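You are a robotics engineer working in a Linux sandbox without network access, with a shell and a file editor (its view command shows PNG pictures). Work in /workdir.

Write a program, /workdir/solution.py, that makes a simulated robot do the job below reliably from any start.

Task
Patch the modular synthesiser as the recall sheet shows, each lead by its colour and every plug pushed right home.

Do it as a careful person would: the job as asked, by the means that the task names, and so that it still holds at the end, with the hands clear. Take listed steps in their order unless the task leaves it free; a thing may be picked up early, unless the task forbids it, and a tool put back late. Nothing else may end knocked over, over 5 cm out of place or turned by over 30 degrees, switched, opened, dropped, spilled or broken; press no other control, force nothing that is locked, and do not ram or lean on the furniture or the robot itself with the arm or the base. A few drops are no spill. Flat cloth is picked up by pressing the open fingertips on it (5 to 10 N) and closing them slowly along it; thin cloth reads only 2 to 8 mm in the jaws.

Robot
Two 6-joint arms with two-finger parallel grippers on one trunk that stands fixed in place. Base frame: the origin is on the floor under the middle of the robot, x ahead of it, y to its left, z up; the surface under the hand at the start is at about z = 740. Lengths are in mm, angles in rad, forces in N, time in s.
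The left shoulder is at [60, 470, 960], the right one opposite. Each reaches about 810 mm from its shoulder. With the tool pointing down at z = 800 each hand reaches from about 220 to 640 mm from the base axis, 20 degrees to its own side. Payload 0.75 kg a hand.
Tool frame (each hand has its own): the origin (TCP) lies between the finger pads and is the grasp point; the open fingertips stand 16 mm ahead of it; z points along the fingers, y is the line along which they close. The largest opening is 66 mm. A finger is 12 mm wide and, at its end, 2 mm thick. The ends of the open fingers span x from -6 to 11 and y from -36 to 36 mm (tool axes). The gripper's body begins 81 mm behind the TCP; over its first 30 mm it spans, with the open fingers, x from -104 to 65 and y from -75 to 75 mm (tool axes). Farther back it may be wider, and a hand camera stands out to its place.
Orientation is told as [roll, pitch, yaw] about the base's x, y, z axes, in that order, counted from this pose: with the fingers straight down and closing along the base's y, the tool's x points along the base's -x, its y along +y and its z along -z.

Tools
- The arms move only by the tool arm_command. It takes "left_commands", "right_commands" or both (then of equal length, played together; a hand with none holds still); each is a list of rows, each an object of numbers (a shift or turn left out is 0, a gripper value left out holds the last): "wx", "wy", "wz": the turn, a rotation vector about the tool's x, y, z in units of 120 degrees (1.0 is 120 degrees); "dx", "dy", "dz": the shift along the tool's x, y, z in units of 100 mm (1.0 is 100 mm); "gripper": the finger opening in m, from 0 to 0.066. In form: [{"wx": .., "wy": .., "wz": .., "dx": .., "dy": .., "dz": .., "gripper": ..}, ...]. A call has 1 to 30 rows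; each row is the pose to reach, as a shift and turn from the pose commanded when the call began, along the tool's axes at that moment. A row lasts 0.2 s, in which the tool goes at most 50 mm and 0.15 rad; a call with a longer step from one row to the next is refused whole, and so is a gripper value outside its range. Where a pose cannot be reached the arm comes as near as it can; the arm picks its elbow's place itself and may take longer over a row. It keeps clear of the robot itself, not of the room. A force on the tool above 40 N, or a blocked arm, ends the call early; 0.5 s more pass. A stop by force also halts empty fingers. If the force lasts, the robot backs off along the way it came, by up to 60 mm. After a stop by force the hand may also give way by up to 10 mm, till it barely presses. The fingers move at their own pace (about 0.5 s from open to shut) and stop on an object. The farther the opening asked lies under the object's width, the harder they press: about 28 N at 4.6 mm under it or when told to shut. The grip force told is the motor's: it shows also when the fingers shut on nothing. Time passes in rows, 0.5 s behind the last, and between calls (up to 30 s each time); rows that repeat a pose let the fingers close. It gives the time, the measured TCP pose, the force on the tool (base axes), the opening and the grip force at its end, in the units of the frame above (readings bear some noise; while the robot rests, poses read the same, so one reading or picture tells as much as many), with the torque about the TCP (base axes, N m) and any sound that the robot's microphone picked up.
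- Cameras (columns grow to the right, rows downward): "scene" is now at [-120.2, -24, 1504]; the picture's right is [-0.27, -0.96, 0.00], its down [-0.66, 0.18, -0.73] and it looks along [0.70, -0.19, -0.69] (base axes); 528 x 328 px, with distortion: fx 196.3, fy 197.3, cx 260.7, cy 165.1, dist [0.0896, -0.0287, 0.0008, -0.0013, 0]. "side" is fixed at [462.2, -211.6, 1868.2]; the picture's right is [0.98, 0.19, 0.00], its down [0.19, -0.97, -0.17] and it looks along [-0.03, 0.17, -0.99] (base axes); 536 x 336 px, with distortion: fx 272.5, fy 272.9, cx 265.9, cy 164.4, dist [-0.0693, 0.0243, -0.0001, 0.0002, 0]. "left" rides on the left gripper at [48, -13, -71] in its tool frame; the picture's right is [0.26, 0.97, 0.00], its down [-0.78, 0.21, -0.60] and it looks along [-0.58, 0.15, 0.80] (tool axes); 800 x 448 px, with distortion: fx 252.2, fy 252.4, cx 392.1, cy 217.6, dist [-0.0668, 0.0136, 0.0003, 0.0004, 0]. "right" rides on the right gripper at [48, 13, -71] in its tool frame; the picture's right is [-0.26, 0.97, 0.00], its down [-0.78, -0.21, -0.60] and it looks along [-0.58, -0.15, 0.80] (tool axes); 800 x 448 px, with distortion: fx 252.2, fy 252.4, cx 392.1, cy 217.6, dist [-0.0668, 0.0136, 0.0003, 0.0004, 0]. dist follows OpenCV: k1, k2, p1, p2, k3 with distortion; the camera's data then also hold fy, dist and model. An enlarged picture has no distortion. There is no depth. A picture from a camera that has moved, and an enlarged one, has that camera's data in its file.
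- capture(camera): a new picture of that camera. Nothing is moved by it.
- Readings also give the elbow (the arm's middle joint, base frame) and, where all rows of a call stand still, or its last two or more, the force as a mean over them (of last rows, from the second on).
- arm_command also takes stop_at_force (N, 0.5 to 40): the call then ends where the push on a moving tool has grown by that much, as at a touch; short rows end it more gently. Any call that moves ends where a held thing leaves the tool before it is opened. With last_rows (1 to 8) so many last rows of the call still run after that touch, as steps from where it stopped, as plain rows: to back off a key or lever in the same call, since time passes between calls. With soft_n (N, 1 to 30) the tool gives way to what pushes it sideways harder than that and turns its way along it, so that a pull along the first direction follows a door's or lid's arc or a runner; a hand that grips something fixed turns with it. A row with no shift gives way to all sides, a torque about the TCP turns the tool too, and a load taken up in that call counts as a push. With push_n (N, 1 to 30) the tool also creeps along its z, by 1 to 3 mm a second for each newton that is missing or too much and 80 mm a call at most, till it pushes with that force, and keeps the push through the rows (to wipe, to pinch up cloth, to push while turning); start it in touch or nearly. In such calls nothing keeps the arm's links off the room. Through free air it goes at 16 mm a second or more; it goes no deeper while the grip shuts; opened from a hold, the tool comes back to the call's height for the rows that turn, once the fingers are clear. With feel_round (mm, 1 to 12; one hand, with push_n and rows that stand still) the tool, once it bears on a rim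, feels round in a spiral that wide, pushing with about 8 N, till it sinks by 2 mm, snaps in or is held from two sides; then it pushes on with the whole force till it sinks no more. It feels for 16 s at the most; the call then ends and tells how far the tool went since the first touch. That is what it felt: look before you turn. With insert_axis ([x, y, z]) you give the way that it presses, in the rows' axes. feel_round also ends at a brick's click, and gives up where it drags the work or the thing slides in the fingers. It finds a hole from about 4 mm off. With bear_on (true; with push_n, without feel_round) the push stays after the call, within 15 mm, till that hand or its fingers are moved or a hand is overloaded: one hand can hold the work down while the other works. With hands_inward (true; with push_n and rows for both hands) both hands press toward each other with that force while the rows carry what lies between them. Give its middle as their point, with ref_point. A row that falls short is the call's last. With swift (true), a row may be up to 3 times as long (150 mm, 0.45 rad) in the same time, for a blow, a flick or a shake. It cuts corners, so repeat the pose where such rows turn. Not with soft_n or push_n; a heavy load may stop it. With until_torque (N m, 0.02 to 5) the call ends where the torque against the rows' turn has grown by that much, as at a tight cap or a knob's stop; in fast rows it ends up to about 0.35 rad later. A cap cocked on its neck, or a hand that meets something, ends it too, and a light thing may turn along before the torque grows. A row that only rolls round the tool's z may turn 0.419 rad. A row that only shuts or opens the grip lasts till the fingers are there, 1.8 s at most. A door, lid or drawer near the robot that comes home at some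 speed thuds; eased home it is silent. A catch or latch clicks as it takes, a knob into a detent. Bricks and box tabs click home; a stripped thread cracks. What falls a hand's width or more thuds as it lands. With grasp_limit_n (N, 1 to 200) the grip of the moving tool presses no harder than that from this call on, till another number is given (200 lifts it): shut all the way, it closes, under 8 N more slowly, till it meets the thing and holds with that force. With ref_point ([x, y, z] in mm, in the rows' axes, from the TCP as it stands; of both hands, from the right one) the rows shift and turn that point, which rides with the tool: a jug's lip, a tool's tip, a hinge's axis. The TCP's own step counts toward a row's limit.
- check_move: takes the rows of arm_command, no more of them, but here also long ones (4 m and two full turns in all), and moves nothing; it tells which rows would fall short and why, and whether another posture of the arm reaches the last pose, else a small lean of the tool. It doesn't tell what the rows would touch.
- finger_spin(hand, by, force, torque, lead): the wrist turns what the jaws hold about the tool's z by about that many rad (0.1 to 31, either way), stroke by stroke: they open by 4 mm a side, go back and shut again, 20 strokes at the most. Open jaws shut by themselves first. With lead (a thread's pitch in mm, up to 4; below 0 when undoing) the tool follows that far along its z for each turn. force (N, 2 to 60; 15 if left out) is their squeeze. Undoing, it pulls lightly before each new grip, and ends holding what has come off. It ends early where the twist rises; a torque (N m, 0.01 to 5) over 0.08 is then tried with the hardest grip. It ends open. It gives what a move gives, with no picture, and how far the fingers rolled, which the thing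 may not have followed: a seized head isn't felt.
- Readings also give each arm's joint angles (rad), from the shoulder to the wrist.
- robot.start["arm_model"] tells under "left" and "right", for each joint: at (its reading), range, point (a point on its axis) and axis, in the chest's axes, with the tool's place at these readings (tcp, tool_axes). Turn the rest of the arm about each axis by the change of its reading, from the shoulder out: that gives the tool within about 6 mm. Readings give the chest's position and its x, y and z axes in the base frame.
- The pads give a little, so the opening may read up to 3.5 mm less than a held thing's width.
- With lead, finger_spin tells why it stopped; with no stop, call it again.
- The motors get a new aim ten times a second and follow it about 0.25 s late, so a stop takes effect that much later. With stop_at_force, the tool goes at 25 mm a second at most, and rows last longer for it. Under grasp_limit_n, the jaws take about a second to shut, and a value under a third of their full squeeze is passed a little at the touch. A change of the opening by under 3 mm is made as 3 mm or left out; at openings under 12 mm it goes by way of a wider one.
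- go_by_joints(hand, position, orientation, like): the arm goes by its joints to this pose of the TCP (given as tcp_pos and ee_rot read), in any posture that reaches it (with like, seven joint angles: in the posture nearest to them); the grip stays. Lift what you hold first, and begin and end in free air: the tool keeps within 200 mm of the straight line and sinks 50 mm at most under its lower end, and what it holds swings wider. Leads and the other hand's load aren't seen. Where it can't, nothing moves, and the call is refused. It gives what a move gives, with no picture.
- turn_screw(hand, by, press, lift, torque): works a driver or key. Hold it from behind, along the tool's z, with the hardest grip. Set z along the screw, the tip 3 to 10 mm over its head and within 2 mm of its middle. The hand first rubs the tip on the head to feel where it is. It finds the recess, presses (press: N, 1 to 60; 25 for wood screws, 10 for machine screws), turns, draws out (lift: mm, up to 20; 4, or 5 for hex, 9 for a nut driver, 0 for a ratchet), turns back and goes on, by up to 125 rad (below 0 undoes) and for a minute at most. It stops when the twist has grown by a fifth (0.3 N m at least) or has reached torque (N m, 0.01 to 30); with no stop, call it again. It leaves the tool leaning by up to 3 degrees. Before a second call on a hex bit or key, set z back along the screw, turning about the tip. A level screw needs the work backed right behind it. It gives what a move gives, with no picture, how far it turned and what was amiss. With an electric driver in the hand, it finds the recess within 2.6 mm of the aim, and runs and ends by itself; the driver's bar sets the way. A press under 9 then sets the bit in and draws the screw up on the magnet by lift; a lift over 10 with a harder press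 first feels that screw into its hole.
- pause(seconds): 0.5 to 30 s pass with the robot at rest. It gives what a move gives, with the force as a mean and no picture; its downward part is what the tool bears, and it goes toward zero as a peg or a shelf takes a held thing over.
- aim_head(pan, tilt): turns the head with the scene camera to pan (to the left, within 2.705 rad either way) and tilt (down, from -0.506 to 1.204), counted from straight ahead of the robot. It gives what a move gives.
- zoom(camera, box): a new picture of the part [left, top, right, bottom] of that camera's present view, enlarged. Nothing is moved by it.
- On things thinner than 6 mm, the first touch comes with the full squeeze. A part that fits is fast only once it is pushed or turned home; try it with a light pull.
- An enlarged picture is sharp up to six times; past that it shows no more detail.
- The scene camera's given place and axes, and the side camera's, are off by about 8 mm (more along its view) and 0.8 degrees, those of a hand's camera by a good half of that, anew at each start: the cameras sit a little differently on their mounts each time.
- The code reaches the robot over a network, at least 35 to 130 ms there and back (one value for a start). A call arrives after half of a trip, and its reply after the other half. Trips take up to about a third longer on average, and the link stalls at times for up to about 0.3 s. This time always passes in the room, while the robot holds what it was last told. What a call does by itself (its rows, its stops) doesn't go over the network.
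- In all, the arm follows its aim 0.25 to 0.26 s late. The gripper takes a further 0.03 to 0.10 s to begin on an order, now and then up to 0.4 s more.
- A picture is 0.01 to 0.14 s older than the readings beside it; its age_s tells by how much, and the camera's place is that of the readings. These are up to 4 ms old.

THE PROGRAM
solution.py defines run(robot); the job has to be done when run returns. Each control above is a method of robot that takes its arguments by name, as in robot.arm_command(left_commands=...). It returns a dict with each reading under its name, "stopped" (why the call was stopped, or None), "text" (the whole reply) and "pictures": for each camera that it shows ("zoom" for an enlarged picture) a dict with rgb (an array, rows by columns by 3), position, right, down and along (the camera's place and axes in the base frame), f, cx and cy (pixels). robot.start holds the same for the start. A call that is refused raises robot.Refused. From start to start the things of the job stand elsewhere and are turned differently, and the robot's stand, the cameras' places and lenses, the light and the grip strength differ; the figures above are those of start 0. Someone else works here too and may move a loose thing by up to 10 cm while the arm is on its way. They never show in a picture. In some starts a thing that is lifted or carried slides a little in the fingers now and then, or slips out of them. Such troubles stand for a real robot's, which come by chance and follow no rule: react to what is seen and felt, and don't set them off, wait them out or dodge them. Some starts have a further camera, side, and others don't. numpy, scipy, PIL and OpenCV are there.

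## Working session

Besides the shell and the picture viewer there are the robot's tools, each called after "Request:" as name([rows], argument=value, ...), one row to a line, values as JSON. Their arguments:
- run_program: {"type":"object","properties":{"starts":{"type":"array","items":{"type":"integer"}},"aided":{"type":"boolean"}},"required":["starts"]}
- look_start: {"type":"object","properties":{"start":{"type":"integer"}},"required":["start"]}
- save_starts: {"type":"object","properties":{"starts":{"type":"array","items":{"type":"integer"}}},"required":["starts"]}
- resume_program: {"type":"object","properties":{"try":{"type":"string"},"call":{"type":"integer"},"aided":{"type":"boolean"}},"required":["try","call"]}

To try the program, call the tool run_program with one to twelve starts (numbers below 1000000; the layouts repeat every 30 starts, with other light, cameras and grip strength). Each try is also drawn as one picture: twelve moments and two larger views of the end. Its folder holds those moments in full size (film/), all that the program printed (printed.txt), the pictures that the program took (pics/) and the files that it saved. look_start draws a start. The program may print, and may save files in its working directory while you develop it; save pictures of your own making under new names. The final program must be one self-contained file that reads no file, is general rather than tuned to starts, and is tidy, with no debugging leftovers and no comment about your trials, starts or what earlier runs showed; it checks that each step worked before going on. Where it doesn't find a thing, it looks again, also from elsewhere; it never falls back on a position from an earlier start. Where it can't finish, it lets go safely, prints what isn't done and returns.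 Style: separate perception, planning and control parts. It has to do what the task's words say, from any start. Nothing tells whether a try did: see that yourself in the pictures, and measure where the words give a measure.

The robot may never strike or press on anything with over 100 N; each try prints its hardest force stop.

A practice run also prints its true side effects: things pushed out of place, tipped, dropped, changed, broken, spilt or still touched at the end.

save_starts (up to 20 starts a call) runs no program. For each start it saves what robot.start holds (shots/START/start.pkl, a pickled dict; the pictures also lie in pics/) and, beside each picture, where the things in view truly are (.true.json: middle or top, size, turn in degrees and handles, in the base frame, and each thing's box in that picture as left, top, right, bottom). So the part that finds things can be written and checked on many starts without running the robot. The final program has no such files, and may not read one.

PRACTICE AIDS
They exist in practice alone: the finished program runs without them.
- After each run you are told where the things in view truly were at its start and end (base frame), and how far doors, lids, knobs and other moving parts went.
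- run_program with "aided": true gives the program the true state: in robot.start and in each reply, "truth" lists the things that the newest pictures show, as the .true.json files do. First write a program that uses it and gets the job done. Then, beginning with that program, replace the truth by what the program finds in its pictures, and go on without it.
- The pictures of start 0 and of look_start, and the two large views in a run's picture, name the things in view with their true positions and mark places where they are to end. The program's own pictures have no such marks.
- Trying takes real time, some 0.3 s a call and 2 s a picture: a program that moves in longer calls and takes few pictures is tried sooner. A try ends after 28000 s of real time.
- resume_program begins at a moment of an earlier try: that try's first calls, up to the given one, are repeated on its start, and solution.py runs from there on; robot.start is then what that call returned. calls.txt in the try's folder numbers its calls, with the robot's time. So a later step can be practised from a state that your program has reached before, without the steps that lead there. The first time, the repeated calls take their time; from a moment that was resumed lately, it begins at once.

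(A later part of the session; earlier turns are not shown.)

```bash
cd /workdir && cat src/a_head.py src/n_job.py
```

```text
"""Patch the modular synthesiser as its recall sheet shows."""
import collections
import contextlib
import functools
import itertools
import math
import time
from dataclasses import dataclass, field

import cv2
import numpy as np
from scipy import ndimage
from scipy.optimize import least_squares
from scipy.spatial.distance import cdist
from scipy.spatial.transform import Rotation

# --------------------------------------------------------------------------------------------------
# Geometry (mm, rad; a pose is a 4 x 4 matrix)
# --------------------------------------------------------------------------------------------------

UP = np.array([0.0, 0.0, 1.0])
FINGERS_DOWN = np.diag([-1.0, 1.0, -1.0])
deg = np.radians


def unit(v):
    v = np.asarray(v, float)
    return v / np.linalg.norm(v, axis=-1, keepdims=True)


def distance(a, b):
    return np.linalg.norm(np.subtract(a, b), axis=-1)


def angle_between(a, b):
    return np.arccos(np.clip(unit(a) @ unit(b), -1.0, 1.0))


def ramp(value, low, high):
    return np.clip((value - low) / (high - low), 0.0, 1.0)


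def wrap(angle):
    return (angle + np.pi) % (2 * np.pi) - np.pi


def turn(vector):
    return cv2.Rodrigues(np.asarray(vector, float))[0]


def turn_vector(matrix):
    return Rotation.from_matrix(matrix).as_rotvec()


def turn_y(angle):
    c, s = math.cos(angle), math.sin(angle)
    return np.array([[c, 0.0, s], [0.0, 1.0, 0.0], [-s, 0.0, c]])


def turn_z(angle):
    c, s = math.cos(angle), math.sin(angle)
    return np.array([[c, -s, 0.0], [s, c, 0.0], [0.0, 0.0, 1.0]])


def turn_onto(a, b):
    """The smallest rotation that takes direction a to direction b."""
    axis = np.cross(unit(a), unit(b))
    return turn(axis / max(np.linalg.norm(axis), 1e-9) * angle_between(a, b))


def basis(axis):
    """Some right-handed axes whose third one is this."""
    x, y, z = axis
    side = np.array([-y, x, 0.0] if abs(z) < 0.9 else [0.0, -z, y])
    a, b, c = side = side / math.hypot(*side)
    return np.array([side, [y * c - z * b, z * a - x * c, x * b - y * a], axis]).T


def pose(axes=np.eye(3), place=(0.0, 0.0, 0.0)):
    matrix = np.eye(4)
    matrix[:3, :3], matrix[:3, 3] = axes, place
    return matrix


def inverse(matrix):
    return pose(matrix[:3, :3].T, -matrix[:3, :3].T @ matrix[:3, 3])


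def apply(matrix, points):
    return np.asarray(points, float) @ matrix[:3, :3].T + matrix[:3, 3]


def shifted(matrix, shift):
    return pose(matrix[:3, :3], matrix[:3, 3] + shift)


def nudge(six):
    return pose(turn(six[:3]), six[3:])


def blend(a, b, share):
    between = turn_vector(a[:3, :3].T @ b[:3, :3])
    return pose(a[:3, :3] @ turn(between * share), a[:3, 3] + (b[:3, 3] - a[:3, 3]) * share)


def mean_pose(matrices):
    matrices = np.array(matrices)
    return pose(Rotation.from_matrix(matrices[:, :3, :3]).mean().as_matrix(), matrices[:, :3, 3].mean(axis=0))


def gap_between(a, b):
    """Distance and angle between two poses."""
    cosine = (np.trace(a[:3, :3].T @ b[:3, :3]) - 1) / 2
    return distance(a[:3, 3], b[:3, 3]), np.arccos(np.clip(cosine, -1.0, 1.0))


def heading(azimuth):
    return np.array([np.cos(azimuth), np.sin(azimuth), 0.0])


def tool_axes(azimuth, tilt, roll):
    """Axes of a tool that leans from straight down toward an azimuth, and is rolled about its fingers."""
    return turn_z(azimuth) @ turn_y(-tilt) @ FINGERS_DOWN @ turn_z(roll)


# --------------------------------------------------------------------------------------------------
# The job: moving about and taking stock
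# --------------------------------------------------------------------------------------------------

@dataclass
class Stock:
    """The leads on one side of the desk: their plugs, their outlines in each picture, and how they cover each other."""
    plugs: dict = field(default_factory=dict)
    marks: list = field(default_factory=list)
    covers: collections.Counter = field(default_factory=collections.Counter)

    def add(self, colour, plug):
        if all(distance(plug.at(45.0), other.at(45.0)) > 12.0 for other in self.plugs.get(colour, ())):
            self.plugs.setdefault(colour, []).append(plug)

    def clutter(self, colour, plug, spot):
        return max(clutter(marks, colour, plug, spot) for marks in self.marks)

    def hindrance(self, colour):
        """The cost of taking a lead now: for others that lie across it, or where it would be gripped."""
        return (sum(3.0 * ramp(self.covers[colour, other] - self.covers[other, colour], 3.0, 10.0) for other in self.plugs)
                + 1.5 * min(self.clutter(colour, plug, PIN_SPOT) for plug in self.plugs[colour]))


class Workplace:
    """The rig in its room: free moves that keep clear of everything, and the first look round."""

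    def __init__(self, robot):
        self.rig, self.room, self.rng = Rig(robot), Room(), np.random.default_rng(1)
        self.hands = list(self.rig.hands.values())
        self.face, self.head_error, self.patch = None, None, {}
        self.lead = None  # the colour of the lead that is being worked on

    def other(self, hand):
        return self.hands[1 - self.hands.index(hand)]

    def holders(self):
        return [hand for hand in self.hands if hand.held is not None]

    def seated_end(self):
        return next(map(self.room.plug_in, self.room.jacks_of(self.lead)), None)

    def cable_gaps(self, postures):
        """How far the cable in hand stays from the arms, from looping round them and from being taut, in these postures."""
        holders, joints = self.holders(), {hand: postures.get(hand, hand.joints) for hand in self.hands}
        if not holders:
            return []
        first, second, *_ = [hand.plug(joints[hand]) for hand in holders] + [self.seated_end()]
        cable = cable_balls(first, second) if second else dangling_balls(first)
        gaps = [max(apart(cable, arm_balls(hand.model, joints[hand], hand.gap)[FINGERS * (hand in holders):]), -5.0) + CABLE_GIVE
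                for hand in self.hands]
        gaps += [0.5 * leeway(hand.model.true_pose(joints[hand]), hand.held, other) - 5.0
                 for hand, other in zip(holders, (second, first))]
        if second:
            gaps.append(slack(first, second))
        if len(holders) == 2:
            gaps.append(30.0 - 0.3 * looseness(first, second))
        return gaps

    def clearance(self, postures):
        """The least gap with some hands in these postures, and the rest where they are."""
        bodies = {hand: hand.balls(postures.get(hand)) for hand in self.hands}
        return min(apart(*bodies.values()), *(self.room.clearance(bodies[hand]) for hand in postures))

    def travel(self, goals, speed=220.0, gap=None, easing=3):
        """Takes the hands through free air to these postures."""
        def split(joints):
            return dict(zip(goals, joints.reshape(-1, 6)))

        for _ in range(3):
            path = find_route(np.concatenate([hand.joints for hand in goals]), np.concatenate(list(goals.values())),
                              lambda joints: [self.clearance(split(joints)), *self.cable_gaps(split(joints))],
                              lambda joints: all(hand.model.margin(part) > 0.08 for hand, part in split(joints).items()),
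                              self.rng)
            if path is not None:
                if self.rig.follow(dict(zip(goals, np.split(path, len(goals), axis=1))), speed, gap, easing):
                    return
                if self.rig.reply["stopped"]:
                    raise Stopped(f"a free move was cut short ({self.rig.reply['stopped']})")
        raise Setback("no clear way was found")

    def rest_posture(self, hand):
        place = np.array([330.0, -hand.model.sign * 430.0, 1060.0])
        return hand.model.posture(pose(tool_axes(bearing(hand.model, place), 0.2, 0.0), place))

    def rest(self, *hands):
        goals = {hand: self.rest_posture(hand) for hand in hands}
        if any(np.abs(joints - hand.joints).max() > 0.05 for hand, joints in goals.items()):
            self.travel(goals)

    def go_look(self, hand, points, azimuths=range(-90, 91, 30), tilts=(0, 15), rolls=range(-90, 91, 15),
                reaches=(330, 380)):
        """Goes where the hand's camera shows most of the points."""
        def merit(joints):
            shown = in_sight(hand.model, hand.model.true_pose(joints), points).mean()
            return 10 * shown + min(self.clearance({hand: joints}), 50.0) / 10 - 0.3 * distance(joints, hand.joints)

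        postures = [joints for joints in outlooks(hand.model, points.mean(axis=0), azimuths, tilts, rolls, reaches)
                    if self.clearance({hand: joints}) > 20.0]
        if not postures:
            raise Setback(f"the {hand.side} hand can't look at {points.mean(axis=0).round()}")
        self.travel({hand: max(postures, key=merit)})

    def find_panel(self):
        """The panel's rough frame, from the first picture that shows enough of its jacks."""
        for x, y in ((400, -20), (330, -120), (470, 80), (470, -120), (330, 80), (560, -20), (400, 220), (400, -260)):
            hand = self.rig.hands["left" if y > 0 else "right"]
            with attempt():
                self.rest(self.other(hand))
                self.go_look(hand, JACKS + [x, y, PANEL_Z])
                view = self.rig.look(hand)
                if (sighting := sight_panel(view)) and len(sighting.jacks) >= 11:
                    frame = view.camera @ inverse(sighting.camera_on_panel)
                    return pose(turn_z(math.atan2(frame[1, 0], frame[0, 0])), [*frame[:2, 3], PANEL_Z])
        raise Setback("the synthesiser was not found")

    def calibrate_arms(self):
        """Looks at the panel from differing postures, to learn how both arms truly stand and where the panel is."""
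        self.room.set_panel(self.find_panel())
        jacks, sightings = apply(self.room.panel, JACKS), {side: [] for side in SIDES}
        for hand in self.hands[::-1]:
            self.rest(self.other(hand))
            azimuths = hand.model.sign * np.arange(5, 96, 15)
            postures = [joints for joints in outlooks(hand.model, jacks.mean(axis=0), azimuths, (0, 15, 30, 45),
                                                      range(-135, 136, 15), (200, 250, 310))
                        if in_sight(hand.model, hand.model.true_pose(joints), jacks).sum() >= 14
                        and self.clearance({hand: joints}) > 50.0]
            for joints in diverse(postures, 6, hand.joints) + postures[::len(postures) // 6 + 1]:
                with attempt():
                    self.travel({hand: joints}, gap=66.0)
                    self.rig.pause(0.5)
                    sightings[hand.side] += filter(None, [sight_panel(self.rig.look(hand))])
                if len(sightings[hand.side]) == 6:
                    break
        arms = {hand.side: hand.model for hand in self.hands}
        for _ in range(2):
            if min(map(len, sightings.values())) < 4:
                raise Setback("the panel was seen too seldom to calibrate the arms")
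            for side, arm in arms.items():
                arm.told_mount = mean_pose([sighting.view.told_mount for sighting in sightings[side]])
            panel, misfits = calibrate(arms, sightings)
            fitting = iter(misfits < 3.0)
            sightings = {side: [sighting for sighting in sightings[side] if next(fitting)] for side in arms}
        note("panel", panel[:3, 3], np.degrees(np.arctan2(panel[1, 0], panel[0, 0])), misfits.max())
        self.room.set_panel(panel)
        self.face = PanelFace(sum(sightings.values(), []))
        for hand in self.hands:
            hand.tint = grey_tint(sightings[hand.side])

    def read_patch(self):
        """Each lead's two jacks, from the recall sheet."""
        corners = np.array([(x, y, 0.0) for x in (-70.0, 70.0) for y in (-230.0, 230.0)])
        for hand, across in itertools.product(self.hands, (0.0, 110.0, -110.0)):
            with attempt():
                self.rest(self.other(hand))
                self.go_look(hand, apply(expected_sheet(self.room.panel), corners + [0.0, across, 0.0]),
                             hand.model.sign * np.array([0, 10, 20]), (45, 55, 65), range(-30, 31, 15), (380, 440))
                for points in (apply(expected_sheet(self.room.panel), corners * 1.25 + [0.0, across, 0.0]), None):
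                    if reading := read_sheet(self.rig.look(hand, points), self.room.panel):
                        self.room.set_sheet(reading[0])
                        return reading[1]
        raise Setback("the recall sheet could not be read")

    def survey(self, side, colours, thorough):
        """What lies on one side of the desk, of the leads of these colours; if thorough, on and round the synthesiser too."""
        hand, stock = self.rig.hands[side], Stock()
        middle, half = np.array([480.0, -hand.model.sign * 300.0]), (290.0, 380.0)
        patches = [(x, middle[1] * 1.1, 250.0) for x in (400.0, 590.0)]
        if thorough:
            x, y = self.room.panel[:2, 3]
            patches += [(x + dx, y - hand.model.sign * dy, 130.0) for dx, dy in ((110, 100), (-90, 100), (-90, 260), (0, 0))]
        for x, y, width in patches:
            points = np.array([(x + dx, y + dy, TABLE_Z) for dx in (-110, 0, 110) for dy in (-width, 0, width)])
            with attempt():
                self.go_look(hand, points, reaches=(380, 430))
                view = self.rig.look(hand, points)
                view.blank(self.room.sheet, *SHEET_HALF_SIZE)
                levels = [([*middle, TABLE_Z], half)] + thorough * [(self.room.panel[:3, 3], (130.0, 200.0))]
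                for colour, level in itertools.product(colours, levels):
                    for plug in lying_plugs(view, colour, *level):
                        if -8.0 < self.room.clearance(plug_balls(plug), ("stand", "plugs")) < 4.0:
                            stock.add(colour, plug)
                view.blank(self.room.panel, 110.0, 180.0)
                marks, covers = lead_marks(view, stock.plugs, middle, half)
                stock.marks.append(marks)
                stock.covers |= covers
        return stock

    def panel_from_head(self):
        view = self.rig.look_from_head(apply(self.room.panel, JACKS), 140.0)
        view.camera = self.head_error @ view.told
        return self.face.find(view, self.room.panel)

    def calibrate_head(self):
        """Learns how far off the scene camera sees the panel, so that it can keep watch on it."""
        self.rest(*self.hands)
        self.head_error = np.eye(4)
        seen = self.panel_from_head()
        self.head_error = None if seen is None else self.room.panel @ inverse(seen)

    def check_panel(self, hand=None, within=9.0):
        """The panel as a hand's camera shows it, or else the scene camera; a shifted one is noted and breaks off the step."""
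        def check(panel, within):
            if panel is not None and distance(apply(panel, JACKS), apply(self.room.panel, JACKS)).mean() > within:
                self.room.set_panel(panel)
                raise Setback("the synthesiser has been shifted")
            return panel

        from_head = None if self.head_error is None else check(self.panel_from_head(), 9.0)
        from_hand = None if hand is None else check(self.face.find(self.rig.look(hand), self.room.panel), within)
        return from_head if from_hand is None else from_hand
```

```bash
cd /workdir && cat src/k_room.py src/l_plan.py
```

```text
# --------------------------------------------------------------------------------------------------
# Planning: what the arms must keep clear of (a body is a set of balls: x, y, z, radius)
# --------------------------------------------------------------------------------------------------

FINGER_BALLS = np.array([(3.0, 1.0, 12.5, 3.0), (4.5, 2.5, 3.0, 4.0), (7.0, 5.0, -9.0, 6.0), (11.0, 8.0, -24.0, 9.0),
                         (16.0, 12.0, -42.0, 12.0), (16.0, 14.0, -62.0, 14.0)])
BODY_BALLS = np.array([(x, y, -96.0, 16.0) for x in (-12.0, 12.0) for y in (-60.0, -30.0, 0.0, 30.0, 60.0)]
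                      + [(-82.0, y, -120.0, 28.0) for y in (-8.0, 8.0)]
                      + [(-45.0, 0.0, -122.0, 20.0), (0.0, 0.0, -130.0, 36.0), (0.0, 0.0, -170.0, 36.0)])
FINGER_END, FINGERS = 8, 24  # so many of a hand's first balls make up the ends of its fingers, and the whole fingers
NO_BALLS = np.zeros((0, 4))
FAR = 5000.0
CASE_LOW, CASE_HIGH = np.array([-70.0, -181.0, -FAR]), np.array([108.0, 181.0, 0.0])  # in the panel frame
CABLE_GIVE = 10.0  # a cable may be brushed so far aside


@functools.lru_cache(maxsize=None)
def hand_balls(sign, gap):
    """The gripper in its tool frame, fingertips first."""
    fingers = [ball * [x, y, 1, 1] + [0, y * gap / 2, 0, 0] for ball in FINGER_BALLS for x in (-1, 1) for y in (-1, 1)]
    return np.vstack([fingers, BODY_BALLS, [(52.0, 13.0 * sign, -88.0, 18.0)]])


def moved_balls(matrix, balls):
    return np.c_[apply(matrix, balls[:, :3]), balls[:, 3]]


def rod(start, end, radius, count):
    return np.c_[np.linspace(start, end, count), np.full(count, radius)]


def plug_balls(plug, first=3.0, last=PLUG_LENGTH):
    along = np.arange(first, last, 7.0)
    return np.c_[plug.at(along), np.interp(along, *PROFILE.T)]


def cable_balls(first, second):
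    """Roughly how the cable arches between two plugs."""
    share = np.linspace(0.0, 1.0, 24)[:, None]
    blends = np.c_[(1 - share) ** 3, 3 * share * (1 - share) ** 2, 3 * share ** 2 * (1 - share), share ** 3]
    for reach in np.arange(40.0, 240.0, 20.0):
        curve = blends @ np.r_[first.at(PLUG_LENGTH + np.array([0, reach])), second.at(PLUG_LENGTH + np.array([reach, 0]))]
        if distance(curve[1:], curve[:-1]).sum() > CABLE_LENGTH - 15.0:
            break
    return np.c_[curve, np.full(len(curve), 3.0)]


def dangling_balls(held):
    """How a lead's cable and other plug hang from a held plug."""
    out, lengths = heading(math.atan2(held.axis[1], held.axis[0])), np.linspace(0.0, CABLE_LENGTH + PLUG_LENGTH, 30)
    slopes = 4 * np.arctan(math.tan(angle_between(held.axis, -UP) / 4) * np.exp(-(lengths[1:] - lengths[1] / 2) / CABLE_BEND))
    curve = held.at(PLUG_LENGTH) + np.cumsum(np.outer(np.sin(slopes), out) - np.outer(np.cos(slopes), UP), axis=0) * lengths[1]
    return np.c_[curve, np.full(len(curve), 3.0)]


def hanging_plug(held):
    return Plug(dangling_balls(held)[-1, :3], UP)


def arm_balls(model, joints, gap, load=NO_BALLS):
    """An arm from its fingertips to its elbow, with what it holds (given in the tool frame)."""
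    elbow, wrist, tool = model.chain(joints + model.offsets)
    hand = moved_balls(tool, np.vstack([hand_balls(model.sign, round(gap)), load]))
    return moved_balls(model.base, np.vstack([hand, rod(wrist, elbow, 38.0, 7)]))


def apart(balls, others):
    """The least gap between two bodies."""
    return (cdist(balls[:, :3], others[:, :3]) - balls[:, 3:] - others[:, 3]).min() if len(others) else np.inf


class Block:
    def __init__(self, low, high, frame=np.eye(4)):
        self.middle, self.half = np.add(low, high) / 2, np.subtract(high, low) / 2
        self.into = inverse(frame)

    def gap(self, balls):
        beyond = np.abs(apply(self.into, balls[:, :3]) - self.middle) - self.half
        return (np.linalg.norm(np.maximum(beyond, 0), axis=1) + np.minimum(beyond.max(axis=1), 0) - balls[:, 3]).min()


class Room:
    """The furniture, and what is known so far of the things on the desk."""

    def __init__(self):
        self.panel = self.sheet = None
        self.seated, self.plugs, self.cables = {}, NO_BALLS, NO_BALLS
        self.blocks = {"stand": Block((-FAR, -FAR, 0), (200, FAR, 835)),
                       "wall": Block((-FAR, -FAR, 0), (FAR, -690, FAR)),
                       "partition": Block((900, -FAR, 0), (FAR, FAR, FAR)),
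                       "synthesiser": Block((0, -400, 0), (FAR, 400, 830)),
                       "sheet": Block((540, -400, 0), (FAR, 400, 1000))}

    def set_panel(self, panel):
        self.panel = panel
        self.blocks["synthesiser"] = Block(CASE_LOW, CASE_HIGH, panel)
        self.blocks["knobs"] = Block((72, -155, -FAR), (98, 155, 22), panel)
        self.set_seated(None, None)

    def set_sheet(self, sheet):
        """The sheet's face, and the prop behind it."""
        height, width = SHEET_HALF_SIZE
        self.sheet = sheet
        self.blocks["sheet"] = Block((-height, -width, -200.0), (height, width, 2.0), sheet)

    def jack(self, number):
        return apply(self.panel, JACKS[number])

    def runs_under_case(self, plug, margin):
        """Whether the cable of a plug on the desk heads in under the synthesiser, or to within a margin of it."""
        spots = apply(inverse(self.panel), plug.at(PLUG_LENGTH + np.arange(0.0, 170.0, 5.0)))
        return np.all((spots > CASE_LOW - margin) & (spots < CASE_HIGH + margin), axis=1).any()

    def foot_of_case(self, plug):
        """The point at the foot of the synthesiser that a plug's cable heads for."""
        spots = apply(inverse(self.panel), plug.at(PLUG_LENGTH + np.arange(0.0, 300.0, 5.0)))
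        nearest = np.clip(spots, CASE_LOW, CASE_HIGH)
        return np.r_[apply(self.panel, nearest[np.argmin(distance(spots[:, :2], nearest[:, :2]))])[:2], TABLE_Z + 5.0]

    def plug_in(self, jack):
        return Plug(self.jack(jack) - PIN_LENGTH * UP, UP)

    def seated_balls(self, jacks):
        """The plugs in these jacks, with the stiff start of their cables."""
        return np.vstack([NO_BALLS] + [plug_balls(self.plug_in(jack), 36.0, 100.0) for jack in jacks])

    def jacks_of(self, colour):
        return [jack for jack in self.seated if self.seated[jack] == colour]

    def set_seated(self, jack, colour):
        """Notes which lead sits in a jack; None for an empty one."""
        self.seated = {number: lead for number, lead in {**self.seated, jack: colour}.items() if lead}
        self.plugs = self.seated_balls(self.seated)
        self.cables = np.vstack([NO_BALLS] + [cable_balls(*map(self.plug_in, self.jacks_of(lead)))
                                              for lead in COLOURS if len(self.jacks_of(lead)) == 2])

    def clearance(self, balls, skip=()):
        gaps = [block.gap(balls) for name, block in self.blocks.items() if name not in skip]
        if "desk" not in skip:
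            gaps.append((balls[:, 2] - balls[:, 3]).min() - TABLE_Z)
        if "plugs" not in skip:
            gaps += [apart(balls, self.plugs), max(apart(balls, self.cables), -5.0) + CABLE_GIVE]
        return min(gaps)


def find_route(start, goal, clearances, valid, rng, wanted=30.0, tries=200):
    """Postures from start to goal (joint vectors of one or both arms) that keep all of some gaps open, or None."""
    def spread(corners):
        legs = [np.linspace(a, b, int(np.abs(b - a).max() / 0.05) + 2)[1:] for a, b in zip(corners, corners[1:])]
        return np.vstack(legs)

    def rate(vias):
        path = spread([start, *vias, goal])
        gaps, gone, left = np.array([clearances(joints) for joints in path]), cdist(path, [start]), cdist(path, [goal])
        due = np.minimum(np.minimum(ends[0] + 150 * gone, ends[1] + 150 * left), wanted)
        lack = np.maximum(due - gaps, 0.0).max(axis=1)
        unsafe = np.any(gaps < np.minimum(ends[0] - 2.0 + 20 * gone, 4.0))
        return distance(path[1:], path[:-1]).sum() + np.sum((lack / 15.0) ** 2) + 5.0 * unsafe, lack.max(), unsafe, path

    ends = np.array([clearances(start), clearances(goal)])
    if ends[1].min() < 4.0:
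        return None
    vias = np.linspace(start, goal, 4)[1:3]
    best = rate(vias)
    for _ in range(tries):
        if best[1] < 0.3 * wanted and not best[2]:
            break
        shifts = rng.normal(size=(1, len(start))) * rng.choice([0.08, 0.2, 0.45]) * (rng.random(len(start)) < 0.5)
        other = vias + shifts * [[[1], [0]], [[0], [1]], [[1], [1]]][rng.integers(3)]
        if all(map(valid, other)) and (rating := rate(other))[0] < best[0]:
            vias, best = other, rating
    return None if best[2] else best[3]


# --------------------------------------------------------------------------------------------------
# Planning: where to look from
# --------------------------------------------------------------------------------------------------

SIGHT = unit([-0.17, 0.0, 1.0])  # the middle of what the fingers leave free of a hand camera's view, in tool axes


def bearing(model, point):
    """The azimuth of a point from the arm's shoulder."""
    return math.atan2(point[1] - model.shoulder[1], point[0] - model.shoulder[0])


def in_sight(model, tool, points):
    """Which points the hand's camera shows, clear of the fingers."""
    rays = apply(inverse(tool), points) - model.mount[:3, 3]
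    pixels = model.lens.project(points, tool @ model.mount)
    return (rays[..., 0] > -0.46 * rays[..., 2]) & np.all((pixels > 12) & (pixels < model.lens.size - 12), axis=-1)


def outlooks(model, target, azimuths, tilts, rolls, reaches):
    """Postures that look at the target, by the tool's azimuth, tilt and roll (degrees) and the camera's distance."""
    for azimuth, tilt, roll, reach in itertools.product(azimuths, tilts, rolls, reaches):
        axes = tool_axes(*deg([azimuth, tilt, roll]))
        joints = model.posture(pose(axes, target - axes @ (SIGHT * reach + model.mount[:3, 3])), 0.15)
        if joints is not None:
            yield joints


def diverse(postures, count, start):
    """Some of the postures that differ much from each other, in an order that is short to travel."""
    postures = np.array(postures)
    weights, chosen, tour = np.array([3.0, 2.0, 2.0, 1.0, 1.5, 0.7]), [], [start]
    for _ in range(min(count, len(postures))):
        known = np.array(chosen or [postures.mean(axis=0)])
        chosen.append(postures[np.argmax(cdist(postures * weights, known * weights).min(axis=1))])
    while chosen:
        tour.append(chosen.pop(int(np.argmin(np.abs(np.array(chosen) - tour[-1]).max(axis=1)))))
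    return tour[1:]


# --------------------------------------------------------------------------------------------------
# Planning: grips, and the way into a jack
# --------------------------------------------------------------------------------------------------

def gripped(along, slant, depth=5.0):
    """A plug in the tool frame: held so far from its tip, and pointing so many degrees off the fingers."""
    axis = -np.array([math.sin(deg(slant)), 0.0, math.cos(deg(slant))])
    return Plug(depth * UP - along * axis, axis)


PIN_SPOT, BARREL_SPOT = 14.0, 51.0
PUSH_GRIP = gripped(BARREL_SPOT, 51.0)  # slanted, so that the hand stays above the panel while the plug is upright
OVER_JACK, NEAR_JACK = 95.0, 16.0  # heights of the pin's tip on its way down


def tools_round(held, plug, step=10):
    """The tool poses, all round a plug's axis, that bring a plug in the tool frame onto it."""
    outer, inner = basis(plug.axis), basis(held.axis).T
    for spin in range(0, 360, step):
        axes = outer @ turn_z(deg(spin)) @ inner
        yield pose(axes, plug.tip - axes @ held.tip)


def realigned(tool, held, plug):
    """The pose nearest to this one that brings a plug in the tool frame onto another."""
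    axes = turn_onto(tool[:3, :3] @ held.axis, plug.axis) @ tool[:3, :3]
    return pose(axes, plug.tip - axes @ held.tip)


def backed(tool, length):
    return shifted(tool, -length * tool[:3, 2])


def raised(home, height):
    """Where a hand holds a plug with its tip so high above the jack in which it would be home."""
    return shifted(home, (PIN_LENGTH + height) * UP)


def withdrawn(home):
    """Where a hand waits clear of the plug that it has seated."""
    return shifted(backed(home, 45.0), 100.0 * UP)


def strain(model, joints):
    """How awkward a posture is: about 0 with room to all sides, 1 or more near a limit."""
    return (3.0 * max(0.45 - model.margin(joints), 0.0)) ** 2 + 0.06 * (joints[3] ** 2 + (joints[3] + joints[5]) ** 2)


def entries(model, room, jack, held=PUSH_GRIP):
    """The tool poses from which this arm can seat a plug in a jack, each with its strain and its body."""
    for tool in tools_round(held, room.plug_in(jack), 4):
        stops = tool, raised(tool, OVER_JACK), raised(tool, NEAR_JACK), withdrawn(tool), backed(tool, 50.0)
        postures = [model.posture(stop) for stop in stops]
        if all(joints is not None for joints in postures) and np.abs(np.diff(postures, axis=0)).max() < 1.0:
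            balls = arm_balls(model, postures[0], 24.0)
            if room.clearance(balls[FINGER_END:], ("plugs",)) > 2.0:
                yield tool, max(strain(model, joints) for joints in postures), balls


def crowding(gap):
    return (np.maximum(14.0 - gap, 0.0) / 7.0) ** 2


def brushing(gap):
    return (np.clip(20.0 - gap, 0.0, 40.0) / 25.0) ** 2


def slack(first, second):
    """How much cable is to spare between two plugs, once it has room to bend."""
    return CABLE_LENGTH - 60.0 - distance(first.at(PLUG_LENGTH + 30.0), second.at(PLUG_LENGTH + 30.0))


def looseness(first, second):
    """How much more cable hangs between two held plugs than is safe from looping round a hand."""
    return max(CABLE_LENGTH - 95.0 - distance(first.at(PLUG_LENGTH), second.at(PLUG_LENGTH)), 0.0)


def leeway(tool, held, other):
    """How far a lead's other plug (None if it dangles) is from passing behind the hand, and so winding the cable round it."""
    way = apply(inverse(tool), (other or hanging_plug(held.moved(tool))).at(PLUG_LENGTH)) - held.at(PLUG_LENGTH)
    ahead = way @ unit(UP - held.axis * held.axis[2]) + 0.35 * max(way @ held.axis, 0.0)
    return math.hypot(max(ahead, 0.0), way[1])


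def winding(model, held, start, goal, others):
    """The cost of a move for its want of leeway, with the lead's other plug going through some places meanwhile."""
    tools = map(model.true_pose, np.linspace(start, goal, len(others)))
    return 6.0 * ramp(min(leeway(tool, held, other) for tool, other in zip(tools, others)), 75.0, 20.0) ** 2


def wrong_side(model, tool, held):
    """The cost of letting a cable dangle on the side of the hand that will face away from the lead's other plug."""
    return 3.0 * ramp(model.sign * tool[2, 1], 0.0, 0.5) * fit_to_push(held)


def carries(model, held, plug, step=15):
    """The postures that bring a plug in the tool frame onto another, each with its tool pose."""
    for tool in tools_round(held, plug, step):
        if (joints := model.posture(tool, 0.12)) is not None:
            yield joints, tool


def cheapest(options, further_cost, limit=400):
    """The best of some (cost, ...) tuples, given a further cost that takes longer to work out."""
    best, least = None, np.inf
    for option in sorted(options, key=lambda option: option[0])[:limit]:
        if option[0] >= least:
            break
        if (cost := option[0] + further_cost(*option[1:])) < least:
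            best, least = option[1:], cost
    note(f"chose at {least:.2f}")
    return best


def squeeze(gap, least, wanted):
    """The cost of a gap: nothing if it is as wide as wanted, and too much under the least."""
    return np.inf if gap < least else 2.0 * (max(wanted - gap, 0.0) / (wanted - least)) ** 2


def grip_slant(held):
    return np.degrees(math.atan2(-held.axis[0], -held.axis[2]))


def by_pin(held):
    return grip_spot(held) < PIN_LENGTH


def pin_hidden(held):
    """Whether a finger stands between the hand's camera and the pin."""
    return not by_pin(held) and -85.0 < grip_slant(held) < 0.0


def grip_is(held, grip):
    """Whether a plug sits in the fingers about as meant."""
    spot = grip_spot(held)
    return abs(grip_slant(held) - grip_slant(grip)) < 9.0 and abs(spot - grip_spot(grip)) < 7.0 and -6.0 < held.at(spot)[2] < 13.0


def fit_to_push(held):
    return grip_is(held, PUSH_GRIP)


def clutter(marks, colour, plug, spot):
    """How much of any cable or other plug lies where the fingers would close on this spot of a plug, from 0 to 1."""
    count = 0
    for lead, points in marks.items():
        along, across = (points - plug.at(spot)) @ plug.axis, np.abs((points - plug.tip) @ unit(np.cross(UP, plug.axis)))
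        count += np.sum((np.abs(along) < 13.0) & (across < 17.0) & (across > (10.5 if lead == colour else 5.0)))
    return ramp(count, 2.0, 14.0)


def next_probe(misses, view_line):
    """Where a hole is likeliest, from its seen place, after the pin has met the rim at some offsets."""
    steps = np.arange(-6.0, 6.1, 0.25)
    grid = np.stack(np.meshgrid(steps, steps, indexing="ij"), axis=-1)
    belief = np.exp(-0.5 * ((grid @ view_line / 1.8) ** 2 + (grid @ [-view_line[1], view_line[0]] / 0.9) ** 2))
    for miss in misses:
        belief *= 0.03 + ramp(distance(grid, miss), 0.8, 2.2)
    return np.r_[grid.reshape(-1, 2)[np.argmax(ndimage.gaussian_filter(belief, 3.0))], 0.0]


# --------------------------------------------------------------------------------------------------
# Planning: the order of the leads, and which arm seats which plug
# --------------------------------------------------------------------------------------------------

class Planner:
    """Weighs every order by how awkward the arms' postures are, and how near they pass what is already seated."""

    PASSING = (0.0, 0.25, 0.6)  # by the number of plugs seated by the arm that picks the lead up

    def __init__(self, models, room, patch, tried):
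        self.patch, self.ways, self.tried = patch, {}, tried
        jacks = list(itertools.chain(*patch.values()))
        plugs = {jack: room.seated_balls([jack]) for jack in jacks}
        cables = {colour: cable_balls(*map(room.plug_in, pair)) for colour, pair in patch.items()}
        for model, jack in itertools.product(models, jacks):
            if ways := list(entries(model, room, jack)):
                costs = {name: cost(np.array([apart(body, balls) for _, _, body in ways]))
                         for things, cost in ((plugs, crowding), (cables, brushing)) for name, balls in things.items()}
                self.ways[model.side, jack] = np.array([way[1] for way in ways]), costs

    def entry_cost(self, side, jack, seated):
        if (side, jack) not in self.ways:
            return 1000.0
        strains, costs = self.ways[side, jack]
        cables = sum(costs[colour] for colour, pair in self.patch.items() if seated.issuperset(pair))
        plugs = np.max([0 * strains] + [costs[other] for other in seated], axis=0)
        return (strains + plugs + cables).min() + 0.5 * len(self.tried[side, jack])

    def lead_plan(self, colour, seated, picker, pushers=()):
        """The cost and the steps (side, jack) that finish one lead; some of its plugs' pushers may be settled."""
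        plans = []
        for jacks in itertools.permutations(set(self.patch[colour]) - seated):
            for sides in itertools.product(SIDES, repeat=len(jacks)):
                if not collections.Counter(pushers) - collections.Counter(sides):
                    cost = sum(self.entry_cost(side, jack, seated | set(jacks[:number]))
                               for number, (side, jack) in enumerate(zip(sides, jacks)))
                    plans.append((cost + self.PASSING[sides.count(picker)], list(zip(sides, jacks))))
        return min(plans)

    def next_lead(self, seated, pickers, delays):
        """The lead to go on with; pickers tells the open leads' sides, delays the cost of taking one of them now."""
        def cost_from(colour, seated, rest):
            return self.lead_plan(colour, seated, pickers[colour])[0] + least(seated.union(self.patch[colour]), rest - {colour})

        @functools.lru_cache(maxsize=None)
        def least(seated, rest):
            return min((cost_from(colour, seated, rest) for colour in rest), default=0.0)

        return min(pickers, key=lambda colour: cost_from(colour, frozenset(seated), frozenset(pickers)) + delays[colour])
```

```bash
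cd /workdir && cat src/m_rig.py; cat dev/dbg.py dev/sb.sh; cat dev/sh.py dev/snap.py
```

```text
# --------------------------------------------------------------------------------------------------
# Control: the hands
# --------------------------------------------------------------------------------------------------

ROW_TIME, ROW_SHIFT, ROW_TURN, ROW_JOINT, MOST_ROWS = 0.2, 44.0, 0.135, 0.2, 30
FRICTION_BAND = np.array([4.5, 12.5, 7.0, 4.0, 3.0, 4.0]) / 1000  # how far a joint trails its aim, either way


class Setback(Exception):
    """A step did not work; the job goes on from what is seen next."""


class Stopped(Setback):
    """Something held an arm back on its way, or took what it held."""


@contextlib.contextmanager
def attempt():
    """Runs a step that may fail without ending the job."""
    try:
        yield
    except Setback as setback:
        print("setback:", setback)


class Hand:
    """The latest readings of one arm, and the joint angles that its motors aim at."""

    def __init__(self, side, start):
        self.side = side
        self.model = ArmModel(side, start)
        self.take(start)
        self.forget_aim()
        self.held = None
        self.tint = np.ones(3, np.float32)

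    def take(self, reply):
        self.joints = np.delete(np.array(reply[f"{self.side}_joint angles"], float), 2)
        self.read = told_pose(reply, self.side)
        self.gap = reply[f"{self.side}_finger_gap"]
        self.force = np.array(reply.get(f"{self.side}_mean force") or reply[f"{self.side}_contact_force"], float)

    @property
    def pose(self):
        return self.read @ inverse(self.model.read_pose(self.joints)) @ self.model.true_pose(self.joints)

    def plug(self, joints=None):
        """Where the held plug is, now or in another posture."""
        return self.held.moved(self.pose if joints is None else self.model.true_pose(joints))

    def sag(self, joints):
        """How far the arm's weight takes its joints from their aim."""
        elbow, wrist, tool = self.model.chain(joints)
        out = [(point - self.model.shoulder) @ heading(self.model.sign * joints[0]) for point in (elbow, wrist, tool[:3, 3])]
        return np.array([0.0, 2e-5 * (out[1] + out[2]), 1.3e-5 * (out[1] + out[2] - 2 * out[0]), 0.0, 0.003, 0.0])

    def offset(self):
        """How far the joints rest from their aim, friction aside."""
        return self.joints - self.aim - self.trail

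    def aims_along(self, path, offset=None):
        """The aims that draw the joints along a path against their weight and friction."""
        aims, trail, last = [], self.trail, self.joints
        for joints in path:
            trail = np.clip(trail - 20.0 * np.sign(joints - last) * np.maximum(np.abs(joints - last) - 0.0006, 0.0),
                            -FRICTION_BAND, FRICTION_BAND)
            aims.append(joints - trail - (self.sag(joints) if offset is None else offset))
            last = joints
        return aims

    def aim_at(self, aim):
        self.trail = np.clip(self.trail - (aim - self.aim), -FRICTION_BAND, FRICTION_BAND)
        self.aim = aim

    def forget_aim(self):
        """Takes it that the joints rest where their weight alone leaves them."""
        self.aim, self.trail = self.joints - self.sag(self.joints), np.zeros(6)

    def step_to(self, aim):
        return inverse(self.model.read_pose(self.aim)) @ self.model.read_pose(aim)

    def line_to(self, target):
        """The postures along a straight line from here to a true pose."""
        path = self.model.line(self.joints, self.model.true_pose(self.joints) @ inverse(self.pose) @ target)
        if path is None:
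            raise Setback(f"the {self.side} hand can't reach {target[:3, 3].round()}")
        return path

    def balls(self, joints=None, gap=None):
        return arm_balls(self.model, self.joints if joints is None else joints, self.gap if gap is None else gap,
                         NO_BALLS if self.held is None else plug_balls(self.held))


class Rig:
    """Motions of the two hands, and their cameras."""

    def __init__(self, robot):
        self.robot = robot
        self.hands = {side: Hand(side, robot.start) for side in SIDES}
        self.reply, self.snaps = robot.start, 0
        self.caution = 1  # so many times slower the arms move; it grows each time that they run into something

    def call(self, name, **arguments):
        try:
            reply = getattr(self.robot, name)(**arguments)
        except self.robot.Refused as refusal:
            raise Setback(f"{name} was refused: {refusal}") from refusal
        self.snaps += "snap" in reply["text"].partition("heard:")[2]
        if "left_tcp_pos" in reply:
            self.reply = reply
            for hand in self.hands.values():
                hand.take(reply)
        return reply

    def pause(self, seconds):
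        self.call("pause", seconds=seconds)

    def look(self, hand, points=None, margin=8.0):
        """A picture from the hand's camera, enlarged round some points if they are given."""
        if points is None:
            reply = self.call("capture", camera=hand.side)
        else:
            reply = self.call("zoom", camera=hand.side, box=hand.model.lens.zoom_box(hand.pose @ hand.model.mount, points, margin))
        view = View(next(iter(reply["pictures"].values())))
        view.rgb /= hand.tint
        view.joints, view.told_mount = hand.joints, inverse(hand.read) @ view.told
        view.camera = hand.model.true_camera(view.told, view.joints)
        hand.read = view.told @ inverse(hand.model.told_mount)
        return view

    def look_from_head(self, points, margin):
        """A picture from the scene camera, enlarged round some points."""
        lens = View(self.robot.start["pictures"]["scene"])
        return View(self.call("zoom", camera="scene", box=lens.zoom_box(lens.told, points, margin))["pictures"]["zoom"])

    def command(self, steps, gap=None, **options):
        """Runs each hand's list of steps (poses in its tool frame) as one call; tells whether they ran to their end."""
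        rows = {f"{hand.side}_commands": [command_row(step, gap) for step in path] for hand, path in steps.items()}
        reply = self.call("arm_command", **rows, **options)
        return not reply["stopped"] and "out of reach" not in reply["text"]

    def play(self, aims, gap=None):
        """Runs each hand's list of aims as one call."""
        went_on = self.command({hand: [hand.step_to(aim) for aim in path] for hand, path in aims.items()}, gap)
        for hand, path in aims.items():
            for aim in path:
                hand.aim_at(aim)
            if not went_on:
                hand.forget_aim()
        self.caution = min(self.caution + ("passed its limit" in (self.reply["stopped"] or "")), 4)
        return went_on

    def grip(self, hand, gap, rows=2):
        self.play({hand: [hand.aim] * rows}, gap)

    def bear(self, hand, direction, force, rows=10, twist=0.0):
        """Pushes the held plug along a direction with a force, giving way to the sides; it may be twisted to and fro."""
        axis, middle = hand.pose[:3, :3].T @ direction, hand.held.at(BARREL_SPOT)
        steps = [pose(place=middle) @ pose(turn(angle * axis)) @ pose(place=-middle)
                 for angle in twist * np.sin(2 * np.pi * np.minimum(np.arange(1, rows + 1) / 8, 1.0)).round(6)]
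        went_on = self.command({hand: steps}, push_n=force, insert_axis=list(map(float, axis)), soft_n=2)
        hand.forget_aim()
        hand.aim_at(hand.aims_along(hand.line_to(shifted(hand.pose, 2.0 * direction)))[-1])
        return went_on

    def follow(self, paths, speed=200.0, gap=None, easing=3):
        """Moves the hands together along lists of postures; tells whether they got to the end."""
        for hand in paths:
            if np.any(np.abs(hand.joints - hand.sag(hand.joints) - hand.aim) > 3 * FRICTION_BAND):
                hand.aim = hand.joints - hand.sag(hand.joints) - hand.trail
        aims = {hand: np.array([hand.aim] + hand.aims_along(path)) for hand, path in paths.items()}
        return all(self.play(call, gap) for call in timetable(aims, speed, easing, self.caution))

    def ease(self, hand, targets, speed=60.0, offset=None):
        """Short moves through some poses, reckoned from how far the joints rest from their aim in free air."""
        path = hand.line_to(targets[0]) + [hand.line_to(target)[-1] for target in targets[1:]]
        aims = np.array([hand.aim] + hand.aims_along(path, hand.offset() if offset is None else offset))
        return all(self.play(call) for call in timetable({hand: aims}, speed, 2))


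def command_row(step, gap):
    values = np.r_[turn_vector(step[:3, :3]) / deg(120), step[:3, 3] / 100]
    row = dict(zip(("wx", "wy", "wz", "dx", "dy", "dz"), map(float, values)))
    return row if gap is None else dict(row, gripper=gap / 1000)


def timetable(aims, speed, easing, caution=1):
    """Cuts equally long paths of aims into calls of rows; each call speeds up and slows down over so many rows."""
    def rows_needed(hand, path):
        poses = [hand.model.read_pose(joints) for joints in path]
        shifts, turns = np.array([gap_between(a, b) for a, b in zip(poses, poses[1:])]).T
        return np.max([shifts / min(speed * ROW_TIME, ROW_SHIFT), turns / ROW_TURN,
                       np.abs(np.diff(path, axis=0)).max(axis=1) / ROW_JOINT], axis=0)

    marks = caution * np.r_[0.0, np.cumsum(np.max([rows_needed(*item) for item in aims.items()], axis=0) + 1e-6)]
    calls = math.ceil(marks[-1] / (MOST_ROWS - easing))
    for first, last in itertools.pairwise(np.linspace(0.0, marks[-1], calls + 1)):
        places = np.linspace(first, last, math.ceil(last - first) + 1)[1:]
        places = np.r_[np.full(easing - 1, first), places, np.full(easing, last)]
        yield {hand: list(np.array([np.convolve(np.interp(places, marks, joint), np.ones(easing) / easing, "valid")
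                                    for joint in path.T]).T) for hand, path in aims.items()}




import pickle, sys, traceback
np.set_printoptions(precision=1,suppress=True,linewidth=200)
LOG=[]; JOB=[None]; DEPTH=[0]
def now(): return JOB[0].rig.reply['t'] if JOB[0] else 0
def note(*a): print('  '*DEPTH[0]+' '.join(map(str,a)))
def _wrap(cls,name):
    f=getattr(cls,name)
    def g(self,*a,**k):
        JOB[0]=self; d=[x.side if isinstance(x,Hand) else x for x in a if isinstance(x,(Hand,str,int))]
        note(f'>{name}',self.lead,*d,f't={now():.0f} c={NC[0]}'); DEPTH[0]+=1
        try: return f(self,*a,**k)
        finally: DEPTH[0]-=1
    setattr(cls,name,g)
for _n in 'prepare take_stock pick drag_free lift hang take hand_over insert patch_lead unplug lay_down draw_out reseat inspect recover'.split():
    if hasattr(Patcher,_n): _wrap(Patcher,_n)
NC=[0]; CALLS=[]; _call=Rig.call
def _c(self,name,**k):
    NC[0]+=1; before={h.side:(h.aim,h.joints) for h in self.hands.values()}; r=_call(self,name,**k); CALLS.append((NC[0],name,k,r['text'],before))
    for l in r['text'].split('\n'):
        if 'heard' in l and 'snap' not in l: note('HEARD',l)
        if 'out of reach' in l: note('STOPPED',NC[0],l[:5],l[l.find('(row'):][:120])
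    if r.get('stopped'): note('STOPPED',r['stopped'][:90])
    return r
Rig.call=_c
_look=Rig.look
def _l(self,hand,*a,**k):
    v=_look(self,hand,*a,**k); v.n=len(LOG); fr=sys._getframe(1)
    LOG.append(dict(tag=fr.f_code.co_name,up=fr.f_back.f_code.co_name,t=now(),side=hand.side,tint=hand.tint,view={a:b for a,b in v.__dict__.items() if a!='rgb'},tool=hand.pose,truth=self.reply.get('truth'))); return v
Rig.look=_l
_find=find_plug
def find_plug(view,colour,guess,doubt):
    p,s=_find(view,colour,guess,doubt); LOG[view.n].update(colour=colour,guess=(guess.tip,guess.axis),doubt=doubt,plug=(p.tip,p.axis),share=s)
    if LOG[view.n]['tag']!='check_grip': note(f'fit#{view.n} {s:.2f}',p.at(45.)-guess.at(45.),f'{np.degrees(angle_between(p.axis,guess.axis)):.1f}')
    return p,s
def stash(w): pickle.dump(dict(P=w.room.panel,S=w.room.sheet,patch=w.patch,err={h.side:h.model.errors for h in w.hands},tm={h.side:h.model.told_mount for h in w.hands},tint={h.side:h.tint for h in w.hands}),open('cal.pkl','wb'))
def snapshot(w,tag):
    for cam in ('side','scene'):
        try: v=View(next(iter(w.rig.robot.capture(camera=cam)['pictures'].values())))
        except Exception: continue
        p=np.r_[w.room.panel[:2,3],900.]; c=v.project(p); half=v.size*min(300*v.scale_at(p)/v.size[1],1)/2*1.5; half=np.minimum(half,v.size/2); c=np.clip(c,half,v.size-half)
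        z=View(next(iter(w.rig.robot.zoom(camera=cam,box=[int(a) for a in np.r_[c-half,c+half]])['pictures'].values()))); NC[0]+=2
        LOG.append(dict(tag='snap',what=tag,t=now(),cam=cam,view={a:b for a,b in z.__dict__.items() if a!='rgb'},tint=1.0))
import base64, zlib
STATES={}
def _enc(o):
    if isinstance(o,np.random.Generator): return o
    if type(o).__name__ in ('Patcher','Rig','Hand','ArmModel','View','Room','Block','Stock','Plug','PanelFace'):
        return ('@',type(o).__name__,{k:_enc(v) for k,v in o.__dict__.items() if k not in ('robot','reply','rgb','planner','picker') and not (k=='hands' and isinstance(v,list))})
    if type(o) is dict: return {k:_enc(v) for k,v in o.items()}
    if type(o) is list: return [_enc(v) for v in o]
    return o
def _dec(o):
    if type(o) is tuple and len(o)==3 and isinstance(o[0],str) and o[0]=='@':
        x=object.__new__(globals()[o[1]]); x.__dict__.update({k:_dec(v) for k,v in o[2].items()}); return x
    if type(o) is dict: return {k:_dec(v) for k,v in o.items()}
    if type(o) is list: return [_dec(v) for v in o]
    return o
def keep(w,tag): STATES[NC[0],tag]=zlib.compress(pickle.dumps((_enc(w),w.picker and w.picker.side,NC[0],tag,w.rig.reply['t'])),1)
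SETBACKS=[0]; MOST=[14]; _print=print
def print(*a,**k):
    SETBACKS[0]+=a[:1]==('setback:',); _print(*a,**k)
def _keeper(name):
    f=getattr(Patcher,name)
    def g(self,*a,**k):
        keep(self,name)
        if SETBACKS[0]>MOST[0]: raise RuntimeError('too many setbacks')
        return f(self,*a,**k)
    setattr(Patcher,name,g)
for _n in ('advance','choose_lead','inspect'): _keeper(_n)
RESUME=None
def restore(robot):
    e,picker,NC[0],tag,t=pickle.loads(zlib.decompress(base64.b64decode(RESUME))); w=_dec(e)
    w.rig.robot=robot; w.rig.reply=dict(t=t,stopped=None); w.hands=list(w.rig.hands.values()); w.picker=w.rig.hands.get(picker); JOB[0]=w
    for k,v in DEFAULTS().items(): w.__dict__.setdefault(k,v)
    w.rig.__dict__.setdefault('snaps',0); w.rig.__dict__.setdefault('caution',1)
    w.replan(); return w,tag
def DEFAULTS(): return dict(head_error=None,snagged=set(),loose=set(),failed_poses=collections.defaultdict(list),tried_entries=collections.defaultdict(list))
def job(w,tag):
    if tag=='advance': w.patch_lead()
    w.work(); w.free_hands(); print('END',now(),w.undone())
def run(robot):
    w,tag=restore(robot) if RESUME else (Patcher(robot),None); JOB[0]=w; t0=time.time()
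    try: job(w,tag)
    except Exception as e:
        print('FAILED',now(),repr(e),[f'{f.name}:{f.lineno}' for f in traceback.extract_tb(e.__traceback__) if f.name!='g'][-6:])
    finally:
        if w.room.sheet is not None: stash(w); snapshot(w,'end')
        pickle.dump(STATES,open('states.pkl','wb'))
        pickle.dump(LOG,open('log.pkl','wb')); pickle.dump(CALLS,open('calls.pkl','wb')); print(' '*2400+'\n'+f'seated {len(w.room.seated)} t {now()} real {time.time()-t0:.0f}')
#!/bin/bash
# setbacks with context: run.start [lines before] [max setbacks]
for a in $1; do echo "== $a"; grep -v '^\s*$' runs/$(printf %03d ${a%.*})_start${a#*.}/printed.txt | sed 's/^ *//' | grep -v "^chose at 0" | grep -m${3:-20} -B${2:-3} "^setback\|STOPPED\|HEARD\|FAILED\|^END" | cut -c1-130 | tr '\n' '|' | sed 's/|--|/\n/g'; echo; done
import sys; exec(open('/workdir/dev/load.py').read())
sys.path.insert(0,'/workdir'); from dev.mont import mont
ims=[]
for a in sys.argv[3:]:
    r,ns=a.split(':'); L=logged(r)
    for n in ns.split(','):
        l=L[int(n)]; v=asview(l); im=np.clip(np.sqrt(v.rgb/255)*270,0,255).astype(np.uint8).copy()
        if 'plug' in l: drawplug(v,Plug(*l['plug']),im,(255,0,255))
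        cv2.putText(im,f"{r}#{n} {l['tag']} {l.get('share',0):.2f}",(5,28),0,0.9,(255,255,0),2); ims.append(im[...,::-1].copy())
mont(ims,'/workdir/tmp/m.png',int(sys.argv[1]),int(sys.argv[2]))
# snapshots: run.start nth-snapshot-list
exec(open("/workdir/dev/load.py").read())
sys.path.insert(0,'/workdir'); from dev.mont import mont
ims=[]
for a in sys.argv[3:]:
    r,ts=a.split(':'); L=[l for l in logged(r) if l['tag']=='snap']
    for t in ts.split(','):
        cam='side' if t.endswith('s') else 'scene'; t=float(t.rstrip('s')); l=min([l for l in L if l['cam']==cam] or L,key=lambda l:abs(l['t']-t))
        im=cv2.imread(l['file']); im=(np.sqrt(im/255.)*265).clip(0,255).astype(np.uint8) if im.mean()<70 else im
        cv2.putText(im,f"{r} {l['what']} {l['t']:.0f}",(5,20),0,0.6,(0,255,255),2); ims.append(im)
mont(ims,'/workdir/tmp/m.png',int(sys.argv[1]),int(sys.argv[2]))
```

```bash
cd /workdir && for s in 77 85 86 80 73 98 99 102 88 62 70 60; do echo "== $s"; grep "^ *setback" runs/050_start$s/printed.txt | sed 's/^ *setback: //' | sort | uniq -c | sort -rn | cut -c1-120; done
```

```text
== 77
      1 the right hand got a poor grip on the red plug
== 85
      4 the left hand got a poor grip on the yellow plug
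      3 the right hand got a poor grip on the yellow plug
      3 no clear way was found
      1 the yellow plug was not seen to hang still
      1 the white plug was not drawn out of OSCILLATOR PITCH
      1 the white plug did not go home in OSCILLATOR PITCH
      1 the right hand got a poor grip on the white plug
      1 the left hand does not hold the yellow plug
== 86
     14 the purple plug does not show in the right hand
== 80
      1 the synthesiser has been shifted
      1 the right hand got a poor grip on the red plug
      1 the left hand got a poor grip on the green plug
== 73
      1 the right hand got a poor grip on the yellow plug
      1 the right hand got a poor grip on the blue plug
      1 the left hand got a poor grip on the blue plug
== 98
      1 the synthesiser has been shifted
      1 the right hand got a poor grip on the white plug
      1 the left hand got a poor grip on the white plug
== 99
      1 the white plug did not go home in CLOCK HALF
      1 the right hand got a poor grip on the red plug
      1 the right hand can't reach [ 219.   73. 1119.]
== 102
     11 no posture was found to pick up the green lead
      1 the synthesiser has been shifted
      1 the right hand does not hold the green plug
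      1 the purple plug does not find the hole
      1 the left hand got a poor grip on the purple plug
== 88
      7 the yellow lead is caught under the synthesiser
      5 the synthesiser has been shifted
      1 a free move was cut short (stopped in row 30 (left hand): the arm was blocked; the commanded pose is now the mea
      1 a free move was cut short (stopped in row 21 (left hand): the arm was blocked; the commanded pose is now the mea
      1 a free move was cut short (stopped in row 18 (left hand): the force on the tool passed its limit at 55 N (the re
== 62
      1 the synthesiser has been shifted
      1 the right hand got a poor grip on the purple plug
== 70
      2 the green lead is caught under the synthesiser
      1 the synthesiser has been shifted
      1 the left hand got a poor grip on the blue plug
      1 the blue plug is not where the right hand looked for it
      1 a free move was cut short (stopped in row 6 (right hand): the arm was blocked; the commanded pose is now the mea
== 60
      2 the yellow plug did not go home in ENVELOPE GATE
      1 the synthesiser has been shifted
      1 the blue plug did not go home in ENVELOPE OUT
```

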